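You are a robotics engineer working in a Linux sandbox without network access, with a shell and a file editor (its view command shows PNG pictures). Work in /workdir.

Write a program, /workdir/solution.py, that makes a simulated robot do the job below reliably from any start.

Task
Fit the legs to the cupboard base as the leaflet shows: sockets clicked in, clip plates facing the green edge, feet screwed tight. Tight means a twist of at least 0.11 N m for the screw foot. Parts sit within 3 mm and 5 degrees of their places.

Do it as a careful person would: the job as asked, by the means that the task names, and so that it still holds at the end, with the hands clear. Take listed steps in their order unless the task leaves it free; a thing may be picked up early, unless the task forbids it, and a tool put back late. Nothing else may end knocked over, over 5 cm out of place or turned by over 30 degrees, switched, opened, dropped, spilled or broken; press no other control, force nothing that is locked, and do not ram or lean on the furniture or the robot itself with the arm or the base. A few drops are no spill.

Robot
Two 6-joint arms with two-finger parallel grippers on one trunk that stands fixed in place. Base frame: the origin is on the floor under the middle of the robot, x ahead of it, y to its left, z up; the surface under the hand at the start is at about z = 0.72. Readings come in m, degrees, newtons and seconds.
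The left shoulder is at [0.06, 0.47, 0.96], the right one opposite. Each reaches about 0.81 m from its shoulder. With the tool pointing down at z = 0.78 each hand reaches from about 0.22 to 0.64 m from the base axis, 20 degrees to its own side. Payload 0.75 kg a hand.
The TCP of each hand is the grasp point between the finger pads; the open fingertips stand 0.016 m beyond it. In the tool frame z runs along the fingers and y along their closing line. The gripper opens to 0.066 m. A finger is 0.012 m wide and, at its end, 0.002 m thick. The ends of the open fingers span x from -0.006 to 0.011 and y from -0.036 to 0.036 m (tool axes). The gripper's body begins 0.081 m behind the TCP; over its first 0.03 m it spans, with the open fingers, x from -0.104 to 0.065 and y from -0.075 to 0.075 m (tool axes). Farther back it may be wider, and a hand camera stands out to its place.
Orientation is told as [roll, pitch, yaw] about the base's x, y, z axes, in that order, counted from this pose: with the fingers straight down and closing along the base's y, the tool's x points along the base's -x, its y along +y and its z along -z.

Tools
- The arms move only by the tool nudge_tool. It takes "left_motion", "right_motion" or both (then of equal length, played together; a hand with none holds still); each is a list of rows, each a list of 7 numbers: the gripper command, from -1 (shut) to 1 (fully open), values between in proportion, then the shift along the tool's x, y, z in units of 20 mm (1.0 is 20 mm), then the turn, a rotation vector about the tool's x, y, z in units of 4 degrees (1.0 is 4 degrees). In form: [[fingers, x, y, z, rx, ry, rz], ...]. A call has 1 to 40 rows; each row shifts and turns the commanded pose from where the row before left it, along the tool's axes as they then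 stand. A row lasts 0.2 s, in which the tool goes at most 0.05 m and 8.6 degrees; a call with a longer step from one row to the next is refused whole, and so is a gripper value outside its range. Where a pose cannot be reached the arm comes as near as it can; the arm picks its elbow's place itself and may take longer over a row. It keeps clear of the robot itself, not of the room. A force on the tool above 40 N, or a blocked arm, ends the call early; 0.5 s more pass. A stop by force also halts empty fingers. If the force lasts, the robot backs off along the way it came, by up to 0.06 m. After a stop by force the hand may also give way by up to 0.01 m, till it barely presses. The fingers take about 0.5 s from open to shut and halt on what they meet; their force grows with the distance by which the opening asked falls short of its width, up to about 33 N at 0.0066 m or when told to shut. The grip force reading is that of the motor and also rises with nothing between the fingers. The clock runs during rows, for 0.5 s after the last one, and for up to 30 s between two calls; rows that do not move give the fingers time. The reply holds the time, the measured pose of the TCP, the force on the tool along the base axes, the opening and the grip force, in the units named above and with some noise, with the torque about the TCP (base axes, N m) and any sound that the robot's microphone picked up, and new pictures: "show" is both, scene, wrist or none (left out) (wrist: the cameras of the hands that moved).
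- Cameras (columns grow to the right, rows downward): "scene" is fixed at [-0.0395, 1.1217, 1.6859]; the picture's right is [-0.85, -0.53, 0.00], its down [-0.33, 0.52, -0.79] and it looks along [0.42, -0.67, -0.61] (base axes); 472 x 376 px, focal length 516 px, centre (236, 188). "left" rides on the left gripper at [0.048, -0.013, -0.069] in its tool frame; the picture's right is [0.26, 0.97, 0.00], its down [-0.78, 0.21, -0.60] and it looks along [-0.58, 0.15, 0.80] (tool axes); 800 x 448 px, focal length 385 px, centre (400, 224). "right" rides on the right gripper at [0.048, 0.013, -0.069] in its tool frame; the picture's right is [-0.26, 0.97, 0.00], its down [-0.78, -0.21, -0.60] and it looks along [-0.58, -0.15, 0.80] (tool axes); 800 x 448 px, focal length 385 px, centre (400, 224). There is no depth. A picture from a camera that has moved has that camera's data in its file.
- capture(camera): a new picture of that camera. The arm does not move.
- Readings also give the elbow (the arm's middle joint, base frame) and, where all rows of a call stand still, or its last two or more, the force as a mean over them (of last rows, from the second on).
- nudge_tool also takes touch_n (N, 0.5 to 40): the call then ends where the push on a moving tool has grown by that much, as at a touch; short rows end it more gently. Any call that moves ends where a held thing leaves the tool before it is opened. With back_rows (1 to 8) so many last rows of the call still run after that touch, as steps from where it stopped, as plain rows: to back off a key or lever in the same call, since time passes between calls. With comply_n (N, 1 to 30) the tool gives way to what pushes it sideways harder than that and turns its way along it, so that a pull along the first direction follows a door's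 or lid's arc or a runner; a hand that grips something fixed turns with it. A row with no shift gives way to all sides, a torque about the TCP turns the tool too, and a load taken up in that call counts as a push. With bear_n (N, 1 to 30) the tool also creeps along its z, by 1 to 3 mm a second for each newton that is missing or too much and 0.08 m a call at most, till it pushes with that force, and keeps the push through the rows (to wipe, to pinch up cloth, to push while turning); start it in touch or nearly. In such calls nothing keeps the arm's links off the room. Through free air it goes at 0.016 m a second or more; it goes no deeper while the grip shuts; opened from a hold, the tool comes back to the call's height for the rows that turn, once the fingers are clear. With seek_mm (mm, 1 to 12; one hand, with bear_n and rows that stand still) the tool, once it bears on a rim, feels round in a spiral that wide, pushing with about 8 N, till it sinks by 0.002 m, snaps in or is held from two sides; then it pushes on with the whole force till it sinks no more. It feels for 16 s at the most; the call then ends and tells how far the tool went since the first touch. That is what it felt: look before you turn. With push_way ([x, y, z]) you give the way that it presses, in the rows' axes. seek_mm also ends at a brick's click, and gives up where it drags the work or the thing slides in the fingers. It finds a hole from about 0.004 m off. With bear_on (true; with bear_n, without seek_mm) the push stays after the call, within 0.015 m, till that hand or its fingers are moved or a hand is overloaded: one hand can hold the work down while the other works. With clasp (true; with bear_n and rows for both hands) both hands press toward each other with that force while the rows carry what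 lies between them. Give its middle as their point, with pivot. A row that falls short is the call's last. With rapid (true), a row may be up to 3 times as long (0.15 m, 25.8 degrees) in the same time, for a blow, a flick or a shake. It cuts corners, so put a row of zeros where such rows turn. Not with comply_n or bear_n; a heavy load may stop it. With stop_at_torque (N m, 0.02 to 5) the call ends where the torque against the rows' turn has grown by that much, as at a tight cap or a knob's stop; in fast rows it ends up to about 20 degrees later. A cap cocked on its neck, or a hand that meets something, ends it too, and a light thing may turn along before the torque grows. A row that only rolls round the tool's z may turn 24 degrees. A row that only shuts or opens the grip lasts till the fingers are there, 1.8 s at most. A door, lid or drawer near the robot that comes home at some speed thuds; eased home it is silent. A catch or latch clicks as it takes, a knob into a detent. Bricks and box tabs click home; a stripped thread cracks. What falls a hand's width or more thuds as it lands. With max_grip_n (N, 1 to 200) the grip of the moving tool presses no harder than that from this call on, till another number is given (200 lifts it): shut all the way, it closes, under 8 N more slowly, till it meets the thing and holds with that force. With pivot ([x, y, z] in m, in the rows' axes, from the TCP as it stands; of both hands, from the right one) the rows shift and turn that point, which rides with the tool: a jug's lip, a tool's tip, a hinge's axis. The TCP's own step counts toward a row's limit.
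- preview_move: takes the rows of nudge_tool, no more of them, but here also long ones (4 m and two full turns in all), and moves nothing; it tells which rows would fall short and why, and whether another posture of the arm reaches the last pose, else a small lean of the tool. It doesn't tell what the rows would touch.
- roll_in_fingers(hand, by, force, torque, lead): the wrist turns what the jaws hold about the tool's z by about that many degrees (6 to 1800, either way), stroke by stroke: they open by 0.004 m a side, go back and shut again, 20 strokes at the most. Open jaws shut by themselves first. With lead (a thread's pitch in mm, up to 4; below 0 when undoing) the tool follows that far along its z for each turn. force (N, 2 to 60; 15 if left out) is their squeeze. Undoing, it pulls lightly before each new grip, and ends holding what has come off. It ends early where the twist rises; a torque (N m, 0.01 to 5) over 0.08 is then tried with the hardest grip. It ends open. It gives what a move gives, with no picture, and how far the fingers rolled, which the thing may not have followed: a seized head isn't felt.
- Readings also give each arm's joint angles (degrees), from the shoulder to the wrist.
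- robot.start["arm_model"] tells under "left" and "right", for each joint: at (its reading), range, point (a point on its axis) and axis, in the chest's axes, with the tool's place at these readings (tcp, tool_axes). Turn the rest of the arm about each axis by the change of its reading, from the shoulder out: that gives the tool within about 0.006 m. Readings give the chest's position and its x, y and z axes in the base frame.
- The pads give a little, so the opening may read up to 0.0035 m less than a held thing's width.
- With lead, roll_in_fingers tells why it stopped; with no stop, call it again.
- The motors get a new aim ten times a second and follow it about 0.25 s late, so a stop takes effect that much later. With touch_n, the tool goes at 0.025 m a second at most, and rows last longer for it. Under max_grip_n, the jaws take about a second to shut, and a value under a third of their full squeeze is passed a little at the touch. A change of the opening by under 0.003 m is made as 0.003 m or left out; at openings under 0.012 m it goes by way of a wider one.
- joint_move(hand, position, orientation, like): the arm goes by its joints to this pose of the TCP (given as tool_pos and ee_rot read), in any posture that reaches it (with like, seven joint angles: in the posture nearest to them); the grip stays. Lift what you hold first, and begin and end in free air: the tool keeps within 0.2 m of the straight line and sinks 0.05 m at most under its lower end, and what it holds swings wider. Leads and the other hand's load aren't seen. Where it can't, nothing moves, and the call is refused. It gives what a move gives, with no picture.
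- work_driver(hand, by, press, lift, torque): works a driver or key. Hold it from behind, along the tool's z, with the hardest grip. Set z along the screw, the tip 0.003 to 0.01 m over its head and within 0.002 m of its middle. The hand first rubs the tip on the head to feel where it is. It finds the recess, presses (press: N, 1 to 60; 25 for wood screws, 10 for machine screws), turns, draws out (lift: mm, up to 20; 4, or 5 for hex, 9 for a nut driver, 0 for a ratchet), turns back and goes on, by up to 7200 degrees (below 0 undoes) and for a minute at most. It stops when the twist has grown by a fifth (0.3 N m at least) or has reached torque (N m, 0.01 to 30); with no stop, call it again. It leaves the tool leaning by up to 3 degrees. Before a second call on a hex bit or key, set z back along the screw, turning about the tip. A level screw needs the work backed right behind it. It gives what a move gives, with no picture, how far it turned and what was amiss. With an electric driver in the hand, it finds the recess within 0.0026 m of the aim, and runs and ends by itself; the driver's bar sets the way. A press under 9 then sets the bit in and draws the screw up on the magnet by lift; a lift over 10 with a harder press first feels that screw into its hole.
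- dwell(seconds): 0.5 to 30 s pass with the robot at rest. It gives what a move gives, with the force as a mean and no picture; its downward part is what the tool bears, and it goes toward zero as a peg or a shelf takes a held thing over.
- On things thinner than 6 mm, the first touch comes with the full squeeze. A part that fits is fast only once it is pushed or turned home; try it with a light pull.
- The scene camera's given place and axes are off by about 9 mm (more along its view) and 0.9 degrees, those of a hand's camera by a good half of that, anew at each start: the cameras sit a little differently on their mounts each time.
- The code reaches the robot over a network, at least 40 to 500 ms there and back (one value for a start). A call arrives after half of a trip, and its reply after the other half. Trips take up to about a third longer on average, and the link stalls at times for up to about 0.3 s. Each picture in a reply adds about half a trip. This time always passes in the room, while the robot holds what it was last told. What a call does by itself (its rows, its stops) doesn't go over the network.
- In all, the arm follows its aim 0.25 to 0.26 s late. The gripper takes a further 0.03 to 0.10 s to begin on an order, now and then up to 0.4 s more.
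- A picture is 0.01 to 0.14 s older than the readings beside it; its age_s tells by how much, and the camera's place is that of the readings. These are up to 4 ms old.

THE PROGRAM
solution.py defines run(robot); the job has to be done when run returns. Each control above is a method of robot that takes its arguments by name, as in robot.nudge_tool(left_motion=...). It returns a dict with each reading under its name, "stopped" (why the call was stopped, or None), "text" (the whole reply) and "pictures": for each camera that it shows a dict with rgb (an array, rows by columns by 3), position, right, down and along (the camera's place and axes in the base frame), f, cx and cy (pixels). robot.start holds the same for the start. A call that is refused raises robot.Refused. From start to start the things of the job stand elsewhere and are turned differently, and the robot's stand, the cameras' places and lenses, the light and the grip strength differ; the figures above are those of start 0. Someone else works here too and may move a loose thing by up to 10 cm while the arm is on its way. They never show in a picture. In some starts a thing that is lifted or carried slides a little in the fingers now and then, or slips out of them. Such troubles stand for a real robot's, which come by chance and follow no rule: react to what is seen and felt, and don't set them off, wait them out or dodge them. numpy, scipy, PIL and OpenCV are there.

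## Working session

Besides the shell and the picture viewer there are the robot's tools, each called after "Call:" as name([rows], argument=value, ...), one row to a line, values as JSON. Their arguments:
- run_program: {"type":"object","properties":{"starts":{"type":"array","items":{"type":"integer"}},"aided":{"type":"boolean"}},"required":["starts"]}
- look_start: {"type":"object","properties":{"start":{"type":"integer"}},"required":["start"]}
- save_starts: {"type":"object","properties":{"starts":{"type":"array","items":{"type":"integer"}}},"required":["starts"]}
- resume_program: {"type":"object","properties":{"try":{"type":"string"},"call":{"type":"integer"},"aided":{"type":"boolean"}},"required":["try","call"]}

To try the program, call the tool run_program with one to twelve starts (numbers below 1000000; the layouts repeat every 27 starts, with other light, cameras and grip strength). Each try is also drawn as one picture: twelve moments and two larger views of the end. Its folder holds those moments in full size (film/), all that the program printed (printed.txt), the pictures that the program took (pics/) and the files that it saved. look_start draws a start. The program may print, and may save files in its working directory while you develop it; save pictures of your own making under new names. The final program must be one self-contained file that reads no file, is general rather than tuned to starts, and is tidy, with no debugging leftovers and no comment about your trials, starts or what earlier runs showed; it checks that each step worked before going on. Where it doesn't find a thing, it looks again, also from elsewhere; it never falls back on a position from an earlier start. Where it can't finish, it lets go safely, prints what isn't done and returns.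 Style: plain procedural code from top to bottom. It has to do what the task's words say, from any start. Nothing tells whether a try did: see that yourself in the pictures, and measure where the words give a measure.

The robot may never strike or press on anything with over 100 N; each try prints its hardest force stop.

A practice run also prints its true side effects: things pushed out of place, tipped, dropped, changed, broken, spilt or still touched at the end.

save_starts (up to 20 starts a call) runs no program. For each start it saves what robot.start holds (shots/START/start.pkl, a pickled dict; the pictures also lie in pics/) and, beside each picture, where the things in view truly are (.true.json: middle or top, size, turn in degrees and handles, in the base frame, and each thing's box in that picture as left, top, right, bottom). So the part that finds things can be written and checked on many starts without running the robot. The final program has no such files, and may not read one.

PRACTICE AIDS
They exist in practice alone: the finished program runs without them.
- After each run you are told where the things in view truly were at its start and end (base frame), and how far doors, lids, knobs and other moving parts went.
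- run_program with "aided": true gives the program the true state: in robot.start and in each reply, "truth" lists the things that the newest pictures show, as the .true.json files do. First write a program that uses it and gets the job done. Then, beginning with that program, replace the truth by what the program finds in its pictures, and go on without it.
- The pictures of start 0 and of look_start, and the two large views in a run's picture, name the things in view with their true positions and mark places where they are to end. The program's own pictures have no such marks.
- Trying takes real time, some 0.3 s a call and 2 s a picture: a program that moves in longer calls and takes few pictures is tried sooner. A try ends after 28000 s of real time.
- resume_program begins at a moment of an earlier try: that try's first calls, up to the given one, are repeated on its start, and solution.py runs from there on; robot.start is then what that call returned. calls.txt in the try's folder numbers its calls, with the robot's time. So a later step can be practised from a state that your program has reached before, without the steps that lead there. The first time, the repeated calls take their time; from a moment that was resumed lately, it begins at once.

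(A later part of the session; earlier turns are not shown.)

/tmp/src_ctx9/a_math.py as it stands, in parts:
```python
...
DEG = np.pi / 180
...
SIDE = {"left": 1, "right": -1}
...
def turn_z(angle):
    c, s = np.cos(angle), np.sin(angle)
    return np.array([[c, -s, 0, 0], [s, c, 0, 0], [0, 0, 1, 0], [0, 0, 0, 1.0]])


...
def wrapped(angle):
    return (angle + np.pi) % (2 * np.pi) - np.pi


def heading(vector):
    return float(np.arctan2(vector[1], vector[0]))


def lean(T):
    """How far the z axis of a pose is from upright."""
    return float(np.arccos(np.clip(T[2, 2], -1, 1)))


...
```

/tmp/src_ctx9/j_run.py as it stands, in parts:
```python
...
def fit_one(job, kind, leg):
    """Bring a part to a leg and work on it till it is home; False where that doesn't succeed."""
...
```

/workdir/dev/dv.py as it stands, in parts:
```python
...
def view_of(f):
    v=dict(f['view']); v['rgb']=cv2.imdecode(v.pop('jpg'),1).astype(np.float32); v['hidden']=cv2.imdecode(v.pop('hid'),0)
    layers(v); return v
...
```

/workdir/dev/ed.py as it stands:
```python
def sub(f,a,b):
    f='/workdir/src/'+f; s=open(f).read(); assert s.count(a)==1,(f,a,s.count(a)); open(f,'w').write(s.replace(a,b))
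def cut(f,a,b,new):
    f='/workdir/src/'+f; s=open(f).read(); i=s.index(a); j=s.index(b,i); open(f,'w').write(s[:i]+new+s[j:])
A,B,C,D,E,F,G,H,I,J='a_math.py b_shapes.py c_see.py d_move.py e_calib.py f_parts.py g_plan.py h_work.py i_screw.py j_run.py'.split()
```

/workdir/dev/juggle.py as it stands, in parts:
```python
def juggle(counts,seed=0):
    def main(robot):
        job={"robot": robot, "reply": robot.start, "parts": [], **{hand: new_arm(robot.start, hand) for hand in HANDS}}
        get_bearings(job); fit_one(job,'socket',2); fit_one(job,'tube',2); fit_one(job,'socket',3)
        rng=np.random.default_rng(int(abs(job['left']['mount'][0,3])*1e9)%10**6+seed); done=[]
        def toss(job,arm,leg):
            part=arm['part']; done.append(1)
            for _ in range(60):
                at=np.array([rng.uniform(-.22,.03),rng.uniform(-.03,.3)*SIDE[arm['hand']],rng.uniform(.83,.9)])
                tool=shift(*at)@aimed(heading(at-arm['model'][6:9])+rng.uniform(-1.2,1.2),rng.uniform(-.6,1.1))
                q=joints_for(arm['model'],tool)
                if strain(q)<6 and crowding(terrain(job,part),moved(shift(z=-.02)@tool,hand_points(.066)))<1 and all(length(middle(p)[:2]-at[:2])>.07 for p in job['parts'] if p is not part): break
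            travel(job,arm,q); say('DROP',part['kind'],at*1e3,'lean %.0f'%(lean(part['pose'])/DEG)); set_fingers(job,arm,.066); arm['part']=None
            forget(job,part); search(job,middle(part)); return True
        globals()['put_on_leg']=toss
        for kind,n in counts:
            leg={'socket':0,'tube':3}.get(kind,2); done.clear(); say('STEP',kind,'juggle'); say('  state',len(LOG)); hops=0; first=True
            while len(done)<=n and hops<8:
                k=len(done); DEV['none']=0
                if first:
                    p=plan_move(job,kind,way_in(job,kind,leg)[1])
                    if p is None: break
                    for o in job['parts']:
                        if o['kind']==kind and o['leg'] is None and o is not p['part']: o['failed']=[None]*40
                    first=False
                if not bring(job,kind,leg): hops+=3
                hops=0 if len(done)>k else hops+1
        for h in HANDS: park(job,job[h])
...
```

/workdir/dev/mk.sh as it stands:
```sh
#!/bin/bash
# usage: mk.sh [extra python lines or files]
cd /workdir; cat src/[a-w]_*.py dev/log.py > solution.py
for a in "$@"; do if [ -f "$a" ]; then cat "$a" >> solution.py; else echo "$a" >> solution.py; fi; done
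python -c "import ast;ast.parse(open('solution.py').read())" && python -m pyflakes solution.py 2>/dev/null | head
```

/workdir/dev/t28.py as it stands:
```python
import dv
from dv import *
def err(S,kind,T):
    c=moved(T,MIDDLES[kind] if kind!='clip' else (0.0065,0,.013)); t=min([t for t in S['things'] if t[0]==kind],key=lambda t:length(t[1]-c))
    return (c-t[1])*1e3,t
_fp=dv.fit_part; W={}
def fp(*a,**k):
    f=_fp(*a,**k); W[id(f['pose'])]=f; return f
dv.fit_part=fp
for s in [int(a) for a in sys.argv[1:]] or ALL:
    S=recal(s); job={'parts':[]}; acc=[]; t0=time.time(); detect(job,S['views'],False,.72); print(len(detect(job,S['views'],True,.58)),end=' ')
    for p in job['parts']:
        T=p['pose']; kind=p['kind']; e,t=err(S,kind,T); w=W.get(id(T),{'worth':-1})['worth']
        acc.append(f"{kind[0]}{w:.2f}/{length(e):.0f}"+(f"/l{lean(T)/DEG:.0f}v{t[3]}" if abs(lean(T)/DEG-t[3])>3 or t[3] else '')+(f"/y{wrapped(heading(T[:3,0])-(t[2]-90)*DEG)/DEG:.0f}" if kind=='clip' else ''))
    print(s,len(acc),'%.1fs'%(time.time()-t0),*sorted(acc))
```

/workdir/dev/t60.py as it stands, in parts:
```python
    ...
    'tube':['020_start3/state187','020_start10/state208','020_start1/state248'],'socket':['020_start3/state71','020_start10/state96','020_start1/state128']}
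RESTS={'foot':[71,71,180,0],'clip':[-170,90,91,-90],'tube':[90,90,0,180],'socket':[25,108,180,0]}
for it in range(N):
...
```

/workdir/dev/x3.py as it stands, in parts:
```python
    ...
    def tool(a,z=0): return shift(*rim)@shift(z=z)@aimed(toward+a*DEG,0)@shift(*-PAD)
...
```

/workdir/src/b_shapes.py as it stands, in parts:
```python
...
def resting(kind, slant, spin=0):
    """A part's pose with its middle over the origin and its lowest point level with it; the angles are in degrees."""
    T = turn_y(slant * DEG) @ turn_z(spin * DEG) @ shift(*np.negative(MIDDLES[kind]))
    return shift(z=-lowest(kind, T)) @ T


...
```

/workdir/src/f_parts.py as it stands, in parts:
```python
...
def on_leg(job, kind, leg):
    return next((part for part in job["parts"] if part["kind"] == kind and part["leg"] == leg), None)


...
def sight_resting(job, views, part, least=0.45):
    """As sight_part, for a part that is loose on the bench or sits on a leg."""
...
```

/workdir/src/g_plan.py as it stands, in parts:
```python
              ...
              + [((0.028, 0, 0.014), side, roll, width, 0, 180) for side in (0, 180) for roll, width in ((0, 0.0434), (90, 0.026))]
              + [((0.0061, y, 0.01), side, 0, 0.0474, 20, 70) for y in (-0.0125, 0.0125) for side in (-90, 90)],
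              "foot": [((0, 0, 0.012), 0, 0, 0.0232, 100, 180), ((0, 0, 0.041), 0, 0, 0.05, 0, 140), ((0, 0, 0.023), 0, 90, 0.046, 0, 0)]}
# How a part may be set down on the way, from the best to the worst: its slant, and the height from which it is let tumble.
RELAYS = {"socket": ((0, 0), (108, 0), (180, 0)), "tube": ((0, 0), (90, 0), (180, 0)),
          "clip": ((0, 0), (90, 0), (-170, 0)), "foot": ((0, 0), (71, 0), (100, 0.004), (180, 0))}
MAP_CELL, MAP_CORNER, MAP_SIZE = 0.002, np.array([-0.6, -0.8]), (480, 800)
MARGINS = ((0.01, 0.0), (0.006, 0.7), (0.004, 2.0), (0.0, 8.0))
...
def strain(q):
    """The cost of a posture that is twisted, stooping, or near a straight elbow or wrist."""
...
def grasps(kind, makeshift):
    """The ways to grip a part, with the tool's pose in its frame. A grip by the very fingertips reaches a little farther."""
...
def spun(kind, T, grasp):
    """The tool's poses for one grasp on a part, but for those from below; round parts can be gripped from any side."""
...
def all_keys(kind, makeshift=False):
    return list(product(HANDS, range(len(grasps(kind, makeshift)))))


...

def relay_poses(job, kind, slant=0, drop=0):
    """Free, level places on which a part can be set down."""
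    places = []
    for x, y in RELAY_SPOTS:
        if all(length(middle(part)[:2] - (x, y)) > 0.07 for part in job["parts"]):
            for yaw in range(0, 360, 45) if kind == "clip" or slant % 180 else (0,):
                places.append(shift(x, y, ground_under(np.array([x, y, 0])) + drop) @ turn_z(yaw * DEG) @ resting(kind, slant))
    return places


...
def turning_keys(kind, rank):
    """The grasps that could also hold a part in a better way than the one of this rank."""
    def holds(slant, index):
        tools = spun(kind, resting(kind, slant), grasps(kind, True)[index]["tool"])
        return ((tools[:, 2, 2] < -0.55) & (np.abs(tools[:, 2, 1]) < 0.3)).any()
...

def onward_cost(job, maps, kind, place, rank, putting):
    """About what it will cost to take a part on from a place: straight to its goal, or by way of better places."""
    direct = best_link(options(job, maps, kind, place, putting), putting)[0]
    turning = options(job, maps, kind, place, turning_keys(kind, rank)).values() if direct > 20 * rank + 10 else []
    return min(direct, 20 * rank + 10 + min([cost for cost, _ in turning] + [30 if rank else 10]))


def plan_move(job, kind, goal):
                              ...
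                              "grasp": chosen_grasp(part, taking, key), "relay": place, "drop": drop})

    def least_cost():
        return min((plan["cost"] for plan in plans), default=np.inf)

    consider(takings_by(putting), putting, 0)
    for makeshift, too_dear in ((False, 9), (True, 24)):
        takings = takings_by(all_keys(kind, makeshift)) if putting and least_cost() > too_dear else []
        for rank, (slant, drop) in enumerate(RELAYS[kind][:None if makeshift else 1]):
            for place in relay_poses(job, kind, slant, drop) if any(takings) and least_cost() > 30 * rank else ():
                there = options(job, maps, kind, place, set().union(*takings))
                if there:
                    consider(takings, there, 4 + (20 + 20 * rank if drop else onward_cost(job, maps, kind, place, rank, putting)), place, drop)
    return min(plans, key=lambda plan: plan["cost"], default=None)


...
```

```bash
cd /workdir/dev; python - <<'EOF'
from ed import *
cut(G,'# How a part may be set down on the way','MAP_CELL,','''# How a part may be set down on the way: a rank from the best to the worst, its slant and spin, and the height from which it tumbles.
RELAYS = {"socket": [(0, 0, 0, 0), (1, 108, 0, 0), (2, 180, 0, 0)],
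          "tube": [(0, 0, 0, 0), (1, 90, 0, 0), (2, 180, 0, 0)],
          "clip": [(0, 0, 0, 0), (1, 90, 0, 0), (2, 90, 90, 0), (2, 90, 270, 0), (2, 90, 180, 0), (2, 170, 180, 0)],
          "foot": [(0, 0, 0, 0), (1, 71, 0, 0), (2, 100, 0, 0.004), (3, 180, 0, 0)]}
''')
sub(G,'def relay_poses(job, kind, slant=0, drop=0):','def relay_poses(job, kind, slant=0, spin=0, drop=0):')
sub(G,'@ resting(kind, slant))','@ resting(kind, slant, spin))')
cut(G,'''    def holds(slant, index):''','def onward_cost','''    def holds(T, index):
        tools = spun(kind, T, grasps(kind, True)[index]["tool"])
        return ((tools[:, 2, 2] < -0.55) & (np.abs(tools[:, 2, 1]) < 0.3)).any()

    better = [resting(kind, slant, spin) for other, slant, spin, _ in RELAYS[kind] if other < rank]
    return [key for key in all_keys(kind, True) if any(holds(T, key[1]) for T in better)]


''')
sub(G,'''        for rank, (slant, drop) in enumerate(RELAYS[kind][:None if makeshift else 1]):
            for place in relay_poses(job, kind, slant, drop) if any(takings) and least_cost() > 30 * rank else ():''','''        for rank, slant, spin, drop in RELAYS[kind][:None if makeshift else 1]:
            for place in relay_poses(job, kind, slant, spin, drop) if any(takings) and least_cost() > 30 * rank else ():''')
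sub(G,'''              + [((0.0061, y, 0.01), side, 0, 0.0474, 20, 70) for y in (-0.0125, 0.0125) for side in (-90, 90)],
''','''              + [((0.0061, y, 0.01), side, 0, 0.0474, 0, 110) for y in (-0.0125, 0.0125) for side in (-90, 90)],
''')
EOF
sed -i "s/'clip':\[-170,90,91,-90\]/'clip':[-170,91,91,90]/" t60.py
(python t60.py clip 24 1 > /tmp/a0 & python t60.py clip 24 2 > /tmp/a1; wait); cat /tmp/a0 /tmp/a1 | cut -c1-220 | sort -k5,5n | grep  "slant 91\|NONE"
```

```text
start1/state301 leg 3 slant -170 (-30,6) NONE 0s
start10/state315 leg 3 slant -170 (101,31) NONE 0s
start3/state312 leg 2 slant -170 (-54,40) NONE 0s
start1/state301 leg 3 slant 91 (-214,45) lm47 c17 t51 ->[-110  290]/0 | l41 c-3 t0 | OK 1s
start1/state301 leg 3 slant 91 (-232,-124) lm26 c20 t40 ->[-110  290]/90 | l41 c5 t60 | OK 9s
start1/state301 leg 3 slant 91 (-242,-181) rm47 c27 t21 ->[-90   0]/0 | l41 c1 t0 | OK 0s
start1/state301 leg 3 slant 91 (-249,-369) rm47 c17 t51 ->[-215  160]/0 | l41 c-2 t0 | OK 1s
start1/state301 leg 3 slant 91 (-267,-243) rm47 c19 t61 ->[-215   80]/0 | l41 c-2 t0 | OK 1s
start1/state301 leg 3 slant 91 (-53,-227) rm47 c26 t21 ->[-90   0]/0 | l41 c1 t0 | OK 0s
start1/state301 leg 3 slant 91 (-68,-319) rm47 c18 t51 ->[-215  160]/0 | l41 c-2 t0 | OK 1s
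start10/state315 leg 3 slant 91 (-203,-41) rm47 c64 t9 ->[-215 -300]/90 | rm26 c30 t50 ->[-110 -290]/90 | r41 c4 t60 | OK 11s
start10/state315 leg 3 slant 91 (-204,-310) rm47 c64 t9 ->[-110 -290]/90 | rm47 c20 t60 ->[-215    0]/0 | r41 c-2 t10 | OK 8s
start10/state315 leg 3 slant 91 (-206,-147) rm47 c17 t51 ->[-110 -290]/0 | r41 c-2 t10 | OK 1s
start10/state315 leg 3 slant 91 (-232,-151) rm47 c19 t51 ->[ -80 -210]/0 | r41 c-2 t10 | OK 1s
start10/state315 leg 3 slant 91 (-233,54) rm47 c19 t31 ->[-110 -290]/0 | r41 c-1 t10 | OK 2s
start10/state315 leg 3 slant 91 (-250,-350) rm47 c17 t41 ->[ -80 -210]/0 | r41 c-2 t10 | OK 1s
start10/state315 leg 3 slant 91 (-253,-273) rm47 c17 t31 ->[-110 -290]/0 | r41 c-2 t10 | OK 1s
start10/state315 leg 3 slant 91 (-56,-233) rm47 c17 t31 ->[-110 -290]/0 | r41 c-2 t10 | OK 1s
start10/state315 leg 3 slant 91 (-76,-13) rm47 c26 t31 ->[-110 -290]/0 | r41 c-1 t10 | OK 1s
start10/state315 leg 3 slant 91 (108,-24) NONE 0s
start3/state312 leg 2 slant 91 (-101,-269) rm47 c17 t31 ->[-90   0]/0 | r41 c-2 t0 | OK 0s
start3/state312 leg 2 slant 91 (-275,-234) rm47 c28 t31 ->[-90   0]/0 | r41 c-3 t0 | OK 1s
start3/state312 leg 2 slant 91 (-276,138) lm47 c42 t21 ->[-90   0]/0 | r41 c-2 t0 | OK 1s
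start3/state312 leg 2 slant 91 (1,99) rm26 c29 t40 ->[ -80 -210]/90 | r41 c9 t60 | OK 5s
start3/state312 leg 2 slant 91 (10,-115) rm26 c31 t30 ->[ -80 -210]/90 | r41 c9 t60 | OK 5s
start3/state312 leg 2 slant 91 (12,-104) rm47 c26 t21 ->[-90   0]/0 | r41 c-2 t0 | OK 0s
start3/state312 leg 2 slant 91 (122,18) NONE 0s
```

```bash
cd /workdir/dev; cat > t69.py <<'E'
from dv import *
import dv
C=pickle.load(open('/workdir/dev/cache/lastlooks.pkl','rb'))
_fp=dv.fit_part; FP=[]
def fp(*a,**k):
    f=_fp(*a,**k); FP.append(f); return f
dv.fit_part=fp; out=[]
for c in C:
    job=c['job']; part=on_leg(job,'clip',c['leg']); vs=[view_of({'view':v}) for v in c['views']]
    FP.clear(); ok=sight_resting(job,vs,part,least=.1); f=[f for f in FP if f['pose'] is part['pose']][0]
    out+=[f"{f['worth']:.2f}/{f['in_sight']}/{wrapped(heading(part['pose'][:3,0])-(c['yaw']-90)*DEG)/DEG:.1f}"]
print(*out)
E
python t69.py; (python t28.py 0 1 3 4 5 8 > /tmp/a0 & python t28.py 12 18 22 23 24 26 > /tmp/a1; wait); cat /tmp/a0 /tmp/a1 | cut -c1-120
python - <<'E'
s=open('/workdir/dev/juggle.py').read()
s=s.replace("for _ in range(60):","for _ in range(600):").replace("rng.uniform(-.22,.03),rng.uniform(-.03,.3)*SIDE[arm['hand']],rng.uniform(.83,.9)","rng.uniform(-.24,-.03),rng.uniform(.1,.3)*SIDE[arm['hand']],rng.uniform(.81,.88)")
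s=s.replace("rng.uniform(-.6,1.1))","rng.uniform(-1.0,1.5))@turn_z(rng.uniform(-1.6,1.6))").replace("if strain(q)<6 and","if strain(q)<8 and lean(tool@arm['held'])>62*DEG and")
s=s.replace("fit_one(job,'socket',3)","None")
open('/workdir/dev/juggle.py','w').write(s)
E
cd /workdir; dev/mk.sh dev/juggle.py "juggle((('clip',7),))"
```

```text
0.79/269/0.1 0.88/262/0.1 0.79/264/0.3 0.87/270/-0.1 0.85/246/-0.0 0.84/273/0.6 0.87/277/0.1 0.81/240/1.0 0.90/255/-0.0 0.91/220/-0.6 0.91/266/0.1 0.83/274/0.8 0.87/248/0.1 0.90/263/0.4 0.91/261/0.4 0.86/257/0.5 0.85/255/-0.4 0.91/254/-0.1 0.91/257/-0.0 0.81/260/-0.0 0.79/266/-0.1 0.88/256/-0.0 0.88/280/-0.6 0.84/258/-0.5 0.84/259/0.1 0.87/255/-0.1
0 0 14 15.1s c0.75/1/y0 c0.79/1/y-0 f0.94/1 f0.95/1 f0.96/1 f0.97/1 s0.86/0 s0.91/1 s0.95/1 s0.95/1 t0.73/0 t0.81/0 t0.8
0 1 14 19.0s c0.80/0/y-0 c0.80/1/y0 f0.95/0 f0.96/0 f0.96/1 f0.97/0 s0.88/0 s0.90/0 s0.92/1 s0.94/0 t-1.00/1/l90v90 t0.8
0 3 14 15.0s c0.61/1/y0 c0.67/0/y0 f0.80/1 f0.80/1 f0.86/2 f0.92/1 s0.83/0 s0.88/1 s0.90/1 s0.91/0 t0.73/1 t0.76/0 t0.77
0 4 14 19.1s c0.68/1/y0 c0.74/1/y0 f0.94/1 f0.95/1 f0.96/1 f0.97/1 s0.83/0 s0.88/0 s0.90/1 s0.96/0 t-1.00/1/l91v90 t0.82
0 5 14 16.8s c0.67/1/y0 c0.76/1/y-0 f0.89/1 f0.90/1 f0.91/1 f0.93/1 s0.83/1 s0.89/1 s0.89/1 s0.90/2 t0.74/1 t0.75/0 t0.7
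0 8 14 17.0s c0.71/0/y-0 c0.77/1/y-0 f0.94/0 f0.94/1 f0.96/0 f0.97/1 s0.83/1 s0.88/0 s0.89/1 s0.95/0 t0.78/1 t0.81/2 t0.
0 12 14 17.6s c0.66/1/y1 c0.71/1/y0 f0.89/0 f0.94/1 f0.96/1 f0.96/1 s0.87/1 s0.90/1 s0.91/1 s0.94/1 t-1.00/1/l90v90 t0.7
0 18 14 16.6s c0.60/2/l30v30/y0 c0.62/1/y1 f0.85/1 f0.86/1 f0.94/0 f0.95/1 s0.89/0 s0.91/0 s0.91/0 s0.94/1 t0.74/1 t0.78
0 22 14 15.0s c0.61/0/y0 c0.65/1/l38v39/y-2 f0.87/0 f0.88/0 f0.90/0 f0.90/0 s0.79/1 s0.79/1 s0.84/1 s0.89/1 t0.75/0 t0.7
0 23 14 20.2s c0.67/1/y1 c0.71/1/y-0 f0.91/1 f0.91/1 f0.93/0 f0.95/0 s0.89/1 s0.89/1 s0.89/1 s0.92/1 t-1.00/0/l90v90 t0.
0 24 14 16.1s c0.63/1/y-0 c0.71/1/l42v42/y2 f0.92/1 f0.94/1 f0.94/1 f0.96/1 s0.82/1 s0.92/0 s0.93/0 s0.93/0 t0.77/0 t0.7
0 26 14 15.0s c0.71/1/l30v29/y-4 c0.76/1/l35v35/y-0 f0.94/0 f0.94/0 f0.94/1 f0.95/0 s0.84/1 s0.88/1 s0.89/1 s0.92/1 t0.7
```

```bash
cd /workdir; ls; ls src dev | head -120; wc -l src/*.py; cat dev/mk.sh; tail -5 solution.py
```

```text
dev
pics
runs
shots
solution.py
src
start0
dev:
cache
cal.pkl
ds.sh
dv.py
e1.py
e2.py
e3.py
e4.py
e5.py
ed.py
exp.py
geo0.py
juggle.py
lib0.py
lib1.py
log.py
m2.py
mk.sh
mont.py
ov.py
ov2.py
plot.py
pp.sh
sm.sh
t1.py
t10.py
t11.py
t12.py
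t13.py
t14.py
t2.py
t20.py
t21.py
t22.py
t23.py
t24.py
t25.py
t26.py
t27.py
t28.py
t29.py
t3.py
t30.py
t31.py
t32.py
t4.py
t40.py
t41.py
t42.py
t43.py
t44.py
t45.py
t46.py
t47.py
t5.py
t50.py
t51.py
t52.py
t53.py
t54.py
t55.py
t56.py
t57.py
t58.py
t59.py
t6.py
t60.py
t61.py
t62.py
t63.py
t64.py
t65.py
t66.py
t67.py
t68.py
t69.py
t7.py
t70.py
t71.py
t72.py
t73.py
t74.py
t75.py
t8.py
t9.py
x1.py
x2.py
x3.py
x4.py
x5.py

src:
a_math.py
b_shapes.py
c_see.py
d_move.py
e_calib.py
f_parts.py
g_plan.py
h_work.py
i_screw.py
j_run.py
  149 src/a_math.py
  133 src/b_shapes.py
  162 src/c_see.py
  188 src/d_move.py
  203 src/e_calib.py
  381 src/f_parts.py
  241 src/g_plan.py
  242 src/h_work.py
   79 src/i_screw.py
   72 src/j_run.py
 1850 total
#!/bin/bash
# usage: mk.sh [extra python lines or files]
cd /workdir; cat src/[a-w]_*.py dev/log.py > solution.py
for a in "$@"; do if [ -f "$a" ]; then cat "$a" >> solution.py; else echo "$a" >> solution.py; fi; done
python -c "import ast;ast.parse(open('solution.py').read())" && python -m pyflakes solution.py 2>/dev/null | head
                if not bring(job,kind,leg): hops+=3
                hops=0 if len(done)>k else hops+1
        for h in HANDS: park(job,job[h])
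    DEV['main']=main
juggle((('clip',7),))
```

```bash
cd /workdir; cat dev/juggle.py; cat dev/ds.sh; ls runs | tail -20
```

```text
def juggle(counts,seed=0):
    def main(robot):
        job={"robot": robot, "reply": robot.start, "parts": [], **{hand: new_arm(robot.start, hand) for hand in HANDS}}
        get_bearings(job); fit_one(job,'socket',2); fit_one(job,'tube',2); None
        rng=np.random.default_rng(int(abs(job['left']['mount'][0,3])*1e9)%10**6+seed); done=[]
        def toss(job,arm,leg):
            part=arm['part']; done.append(1)
            for _ in range(600):
                at=np.array([rng.uniform(-.24,-.03),rng.uniform(.1,.3)*SIDE[arm['hand']],rng.uniform(.81,.88)])
                tool=shift(*at)@aimed(heading(at-arm['model'][6:9])+rng.uniform(-1.2,1.2),rng.uniform(-1.0,1.5))@turn_z(rng.uniform(-1.6,1.6))
                q=joints_for(arm['model'],tool)
                if strain(q)<8 and lean(tool@arm['held'])>62*DEG and crowding(terrain(job,part),moved(shift(z=-.02)@tool,hand_points(.066)))<1 and all(length(middle(p)[:2]-at[:2])>.07 for p in job['parts'] if p is not part): break
            travel(job,arm,q); say('DROP',part['kind'],at*1e3,'lean %.0f'%(lean(part['pose'])/DEG)); set_fingers(job,arm,.066); arm['part']=None
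            forget(job,part); search(job,middle(part)); return True
        globals()['put_on_leg']=toss
        for kind,n in counts:
            leg={'socket':0,'tube':3}.get(kind,2); done.clear(); say('STEP',kind,'juggle'); say('  state',len(LOG)); hops=0; first=True
            while len(done)<=n and hops<8:
                k=len(done); DEV['none']=0
                if first:
                    p=plan_move(job,kind,way_in(job,kind,leg)[1])
                    if p is None: break
                    for o in job['parts']:
                        if o['kind']==kind and o['leg'] is None and o is not p['part']: o['failed']=[None]*40
                    first=False
                if not bring(job,kind,leg): hops+=3
                hops=0 if len(done)>k else hops+1
        for h in HANDS: park(job,job[h])
    DEV['main']=main
#!/bin/bash
# short story of a run
grep -E "^STEP|^PLAN|^DROP|^SEARCH|DETECT|GAVE|FAILED|stopped in|Error|^  state" /workdir/runs/$1/say.txt | grep -v "detect_on_legs" | sed -E 's/ +/ /g; s/sight_resting<//; s/<bring//; s/ cpu [0-9.]+//; s/ moved \[[^]]*\]//; s/^PLAN [a-z]+ \[[^]]*\]/PLAN/; s/ q \[.*stopped in/ stopped/; s/ relay None//; s/([0-9])\.[0-9]?([] ])/\1\2/g; s/\[ /[/g' | awk '/^STEP/{s=$0; getline; printf "%s @%s\n", s, $2; next} {print "  " substr($0,1,'${2:-150}')}'
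017_start2
018_start2
019_start0
019_start18
019_start2
019_start3
019_start4
019_start5
020_start1
020_start10
020_start3
020_start4
021_start13
021_start7
022_start33
022_start36
022_start38
022_start44
022_start47
022_start52
```

```bash
cd /workdir; cat src/a_math.py src/b_shapes.py
```

```text
"""Fit four legs to a cupboard base: sockets, tubes, plinth clips and screw feet, in the leaflet's order.

All places are told in the panel's frame: x from the green edge to the back, y to the left, z up from the floor.
Poses are 4 x 4 matrices, lengths are in metres and angles in radians.
"""
from functools import cache, partial
from itertools import product

import cv2
import numpy as np
from scipy.spatial.transform import Rotation

cv2.setNumThreads(1)
MM = 0.001
DEG = np.pi / 180
HANDS = ("left", "right")
OTHER = {"left": "right", "right": "left"}
SIDE = {"left": 1, "right": -1}
WORK_AHEAD = 0.52


# ---------------------------------------------------------------- poses

def pose(rotation=None, place=(0, 0, 0)):
    T = np.eye(4)
    if rotation is not None:
        T[:3, :3] = rotation
    T[:3, 3] = place
    return T


def shift(x=0.0, y=0.0, z=0.0):
    return pose(None, (x, y, z))


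def turn_z(angle):
    c, s = np.cos(angle), np.sin(angle)
    return np.array([[c, -s, 0, 0], [s, c, 0, 0], [0, 0, 1, 0], [0, 0, 0, 1.0]])


def turn_y(angle):
    c, s = np.cos(angle), np.sin(angle)
    return np.array([[c, 0, s, 0], [0, 1, 0, 0], [-s, 0, c, 0], [0, 0, 0, 1.0]])


def inverse(T):
    return pose(T[:3, :3].T, -T[:3, 3] @ T[:3, :3])


def moved(T, points):
    return np.asarray(points) @ T[:3, :3].T + T[:3, 3]


def from_step(step):
    """The pose of a shift and a rotation vector."""
    return pose(cv2.Rodrigues(np.array(step[3:6], float))[0], step[:3])


def to_step(T):
    return np.r_[T[:3, 3], Rotation.from_matrix(T[:3, :3]).as_rotvec()]


def length(vector):
    return float(np.linalg.norm(vector))


def wrapped(angle):
    return (angle + np.pi) % (2 * np.pi) - np.pi


def heading(vector):
    return float(np.arctan2(vector[1], vector[0]))


def lean(T):
    """How far the z axis of a pose is from upright."""
    return float(np.arccos(np.clip(T[2, 2], -1, 1)))


def between(A, B, share):
    return A @ from_step(to_step(inverse(A) @ B) * share)


# ---------------------------------------------------------------- the arms' geometry

UPPER_ARM = np.array([0.05955, 0.0, 0.3])
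FOREARM = 0.3
WRIST_TO_TCP = 0.1997
SHOULDERS = {"left": np.array([0.06, 0.47, 0.96]), "right": np.array([0.06, -0.47, 0.96])}
FINGERS_DOWN = turn_y(np.pi)


def forward(q):
    """The tool's pose, seen from the shoulder."""
    return (turn_z(q[0]) @ turn_y(q[1]) @ shift(*UPPER_ARM) @ turn_y(q[2]) @ shift(z=FOREARM)
            @ turn_z(q[3]) @ turn_y(q[4]) @ turn_z(q[5]) @ shift(z=WRIST_TO_TCP))


def backward(T):
    """The joint angles for a tool pose seen from the shoulder; the elbow is straight where it is too far."""
    wrist = T[:3, 3] - T[:3, 2] * WRIST_TO_TCP
    upper, bent = length(UPPER_ARM), np.arctan2(UPPER_ARM[0], UPPER_ARM[2])
    elbow = np.arccos(np.clip((wrist @ wrist - upper ** 2 - FOREARM ** 2) / (2 * upper * FOREARM), -1, 1))
    waist = heading(wrist)
    shoulder = (np.arctan2(np.hypot(wrist[0], wrist[1]), wrist[2]) - bent
                - np.arctan2(FOREARM * np.sin(elbow), upper + FOREARM * np.cos(elbow)))
    rest = (turn_z(waist) @ turn_y(shoulder + elbow + bent)).T[:3, :3] @ T[:3, :3]
    return np.array([waist, shoulder, elbow + bent, np.arctan2(rest[1, 2], rest[0, 2]),
                     np.arccos(np.clip(rest[2, 2], -1, 1)), np.arctan2(rest[2, 1], -rest[2, 0])])


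def weight_on(q):
    """About what torque the arm's own weight puts on each joint."""
    pitch = q[1] + q[2]
    wrist = 0.8 * (np.sin(pitch) * np.cos(q[4]) + np.cos(pitch) * np.sin(q[4]) * np.cos(q[3]))
    elbow = 3.75 * np.sin(pitch) + wrist
    return np.array([0, 6.2 * np.sin(q[1] + 0.2) + elbow, elbow, 0, wrist, 0])


def aimed(toward, tilt):
    """Fingers that lean from straight down by tilt toward a heading, and close along a level line."""
    return turn_z(toward) @ turn_y(-tilt) @ FINGERS_DOWN


def read_joints(reply, hand):
    rotation = Rotation.from_euler("xyz", reply[hand + "_ee_rot"], degrees=True).as_matrix()
    return backward(pose(rotation, np.array(reply[hand + "_tool_pos"]) - SHOULDERS[hand]) @ FINGERS_DOWN)


def picture_pose(picture):
    u, _, v = np.linalg.svd(np.array([picture["right"], picture["down"], picture["along"]], float).T)
    return pose(u @ v, picture["position"])


# An arm's model: six joint offsets, the shoulder's place, the camera's shift and turn, and the sag of three joints.

def true_tool(model, q):
    sag = np.array([0, model[15], model[16], 0, model[17], 0])
    return shift(*model[6:9]) @ forward(q + model[:6] + sag * weight_on(q))


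def true_camera(model, mount, q):
    return true_tool(model, q) @ mount @ from_step(model[9:15])


def joints_for(model, tool):
    q = backward(shift(*-model[6:9]) @ tool) - model[:6]
    return q - np.array([0, model[15], model[16], 0, model[17], 0]) * weight_on(q)


# ---------------------------------------------------------------- the kit's shapes

def ring(radius, z, count=40, centre=(0, 0)):
    angles = np.arange(count) * 2 * np.pi / count
    return np.c_[centre[0] + radius * np.cos(angles), centre[1] + radius * np.sin(angles), np.full(count, z)]


def drum(radius, low, high):
    return np.vstack([ring(radius, low), ring(radius, high)])


def block(xs, ys, zs):
    return np.array([(x, y, z) for x in xs for y in ys for z in zs], float)


TABLE_Z, BOARD_Z, PANEL_Z = 0.72, 0.738, 0.756
PANEL_FACE = np.array([(-0.132, -0.132, PANEL_Z), (0.14, -0.132, PANEL_Z), (0.14, 0.132, PANEL_Z), (-0.132, 0.132, PANEL_Z)])
HOLES = [np.array([x, y, PANEL_Z]) for x in (0.096, -0.096) for y in (-0.088, 0.088)]
HOLE_RIMS = [ring(0.0078, PANEL_Z, 24, hole)[::-1] for hole in HOLES]

# The board, the panel in its jig, and the two holders: their spans along x and y, and their tops.
LEVELS = [((-0.165, 0.165), (-0.37, 0.37), BOARD_Z), ((-0.152, 0.152), (-0.144, 0.144), 0.748),
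          ((-0.14, 0.14), (-0.132, 0.132), PANEL_Z), ((0, 0.137), (0.178, 0.317), 0.75), ((0, 0.137), (-0.317, -0.178), 0.764)]

# Each part's frame has its origin at its lower end and z along its axis; a clip's plate lies toward its x.
COUNTS = {"socket": 4, "tube": 4, "clip": 2, "foot": 4}
STEPS = [(kind, leg) for kind in COUNTS for leg in range(4 - COUNTS[kind], 4)]
# For each kind: how high over its hole it comes to rest when put in, how far it slides to get there, and what carries it.
SEATS = {"socket": (-0.01, 0.01, None), "tube": (0.004, 0.028, "socket"), "clip": (0.032, 0.057, "tube"), "foot": (0.075, 0.014, "tube")}
DRUMS = {"socket": [(0.0072, 0, 0.01), (0.029, 0.01, 0.014), (0.02, 0.014, 0.042)],
         "tube": [(0.016, 0, 0.085)],
         "foot": [(0.0116, 0, 0.024), (0.0191, 0.024, 0.039), (0.025, 0.039, 0.046)]}
BORES = {"socket": (0.0165, 0.042), "tube": (0.0123, 0.085)}
# The ways in which the round parts can rest: leaning by so many degrees, and sunk so deep into a hole.
STANDING = [("socket", 0, 0.01), ("socket", 0, 0), ("tube", 0, 0), ("foot", 0, 0.024), ("foot", 0, 0)]
FALLEN = [("socket", 25, 0), ("socket", 108, 0), ("socket", 180, 0), ("tube", 90, 0), ("foot", 71, 0), ("foot", 180, 0)]
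# Those of a clip, by its slant and its spin in degrees: upright, upside down, on its plate, a side or its tips, and leaning on an edge.
CLIP_RESTS = [[(0, 0)], [(170, 180)], [(90, 0)], [(90, 90)], [(90, 270)], [(90, 180)]]
CLIP_RESTS += [[(slant, spin) for spin in range(0, 360, 45)] for slant in (20, 38, 56, 145)]
CLIP_ANGLES = np.linspace(-149, 149, 21) * DEG
CLIP_RING = [np.array([(r * np.cos(a), r * np.sin(a), z) for r in (0.0165, 0.0205) for a in pair for z in (0, 0.018)])
             for pair in zip(CLIP_ANGLES[::2], CLIP_ANGLES[2::2])]
CLIP_PLATE = block((0.026, 0.0298), (-0.0217, 0.0217), (0, 0.026))
PIECES = {kind: [drum(*one) for one in drums] for kind, drums in DRUMS.items()}
PIECES["foot"][0] = np.vstack([ring(0.0092, 0), drum(0.0116, 0.0024, 0.024)])
PIECES["foot"][2] = np.vstack([ring(0.0191, 0.0378), drum(0.025, 0.0391, 0.045), ring(0.024, 0.046)])
PIECES["clip"] = CLIP_RING + [block((0.018, 0.026), (-0.008, 0.008), (0, 0.018)), CLIP_PLATE]
PIECES["tube over clip"] = [drum(0.016, 0.046, 0.085)]
PIECES["socket over flange"] = PIECES["socket"][2:]
FLANGE = drum(0.029, 0, 0.004)
MIDDLES = {"socket": (0, 0, 0.021), "tube": (0, 0, 0.0425), "clip": (0.0065, 0, 0.011), "foot": (0, 0, 0.023)}


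def arc(radius, z):
    return np.c_[radius * np.cos(CLIP_ANGLES), radius * np.sin(CLIP_ANGLES), np.full(len(CLIP_ANGLES), z)]


def clip_edges():
    """The ends of each of a clip's edges."""
    edges = [CLIP_PLATE[[corner, corner | bit]] for corner in range(8) for bit in (1, 2, 4) if not corner & bit]
    for z in (0, 0.018):
        outer = arc(0.0205, z)
        line = np.vstack([(0.026, 0.008, z), (0.0189, 0.008, z), outer[12:], arc(0.0165, z)[::-1], outer[:9],
                          (0.0189, -0.008, z), (0.026, -0.008, z)])
        edges += zip(line, line[1:])
    return np.array(edges + [(arc(radius, 0)[tip], arc(radius, 0.018)[tip]) for radius in (0.0165, 0.0205) for tip in (0, -1)])


CLIP_EDGES = clip_edges()


def behind_clip(points, toward, on_tube=False):
    """Which points in a clip's frame are hidden by it, or by the tube in it, from the given directions."""
    toward = toward / np.linalg.norm(toward, axis=-1, keepdims=True)
    x, y, z = (points + toward * np.arange(0.001, 0.055, 0.0015)[:, None, None]).T
    out = np.hypot(x, y)
    in_ring = (out > 0.0165) & (out < 0.0205) & (x > np.cos(CLIP_ANGLES[0]) * out)
    in_neck = (x > 0.018) & (x < 0.026) & (np.abs(y) < 0.008)
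    in_plate = (x > 0.026) & (x < 0.0298) & (np.abs(y) < 0.0217) & (z < 0.026)
    return ((z > 0) & ((in_ring | in_neck) & (z < 0.018) | in_plate) | on_tube & (out < 0.016)).any(axis=1)


def ground_under(points):
    heights = np.full(points.shape[:-1], TABLE_Z)
    for (x0, x1), (y0, y1), top in LEVELS:
        heights[(points[..., 0] > x0) & (points[..., 0] < x1) & (points[..., 1] > y0) & (points[..., 1] < y1)] = top
    return heights


def clutter_at(points):
    """How high the hands stay over the leaflet's stand, the far end of the bench and the rag."""
    x, y = points[..., 0], points[..., 1]
    return np.maximum(np.minimum(TABLE_Z + 2.2 * (x - np.where(y > -0.08, 0.17, 0.3)), 0.98), 0.79 * ((x > 0.04) & (y < -0.385)))


def lowest(kind, T):
    return min(moved(T, piece)[:, 2].min() for piece in PIECES[kind])


def resting(kind, slant, spin=0):
    """A part's pose with its middle over the origin and its lowest point level with it; the angles are in degrees."""
    T = turn_y(slant * DEG) @ turn_z(spin * DEG) @ shift(*np.negative(MIDDLES[kind]))
    return shift(z=-lowest(kind, T)) @ T


def buried(kind, T):
    """Whether a pose lies under the ground where no hole can take the part."""
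    ground = ground_under(moved(T, np.vstack(PIECES[kind])))
    return lowest(kind, T) < ground.min() - 0.006 and not (kind != "clip" and ground.max() > 0.749 and lean(T) < 20 * DEG)


def middle(part):
    return moved(part["pose"], MIDDLES[part["kind"]])


def outside_by(kind, points):
    """How far points in a round part's frame lie outside it."""
    out = np.hypot(points[:, 0], points[:, 1])
    return np.min([np.maximum(out - radius, np.maximum(low - points[:, 2], points[:, 2] - high))
                   for radius, low, high in DRUMS[kind]], axis=0)


def finger_blades(opening):
    blade = np.vstack([block((-0.0014, 0.0086), (0, 0.0016), (0.0172,)), block((-0.018, 0.018), (0.0045, 0.0223), (-0.03,))])
    return [(blade + (0, opening / 2, 0)) * (1, side, 1) for side in (-1, 1)]


def finger_pieces(opening):
    blade = np.vstack([block((-0.0014, 0.0086), (0, 0.0016), (0.0172,)), block((-0.03, 0.025), (0.007, 0.037), (-0.063,))])
    knuckle = drum(0.013, 0.005, 0.027)[::2, [0, 2, 1]] + (0.0145, 0, -0.0455)
    root = block((-0.03, 0.024), (0.006, 0.03), (-0.08, -0.05))
    return [(piece + (0, opening / 2, 0)) * (1, side, 1) for side in (-1, 1) for piece in (blade, knuckle, root)]
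```

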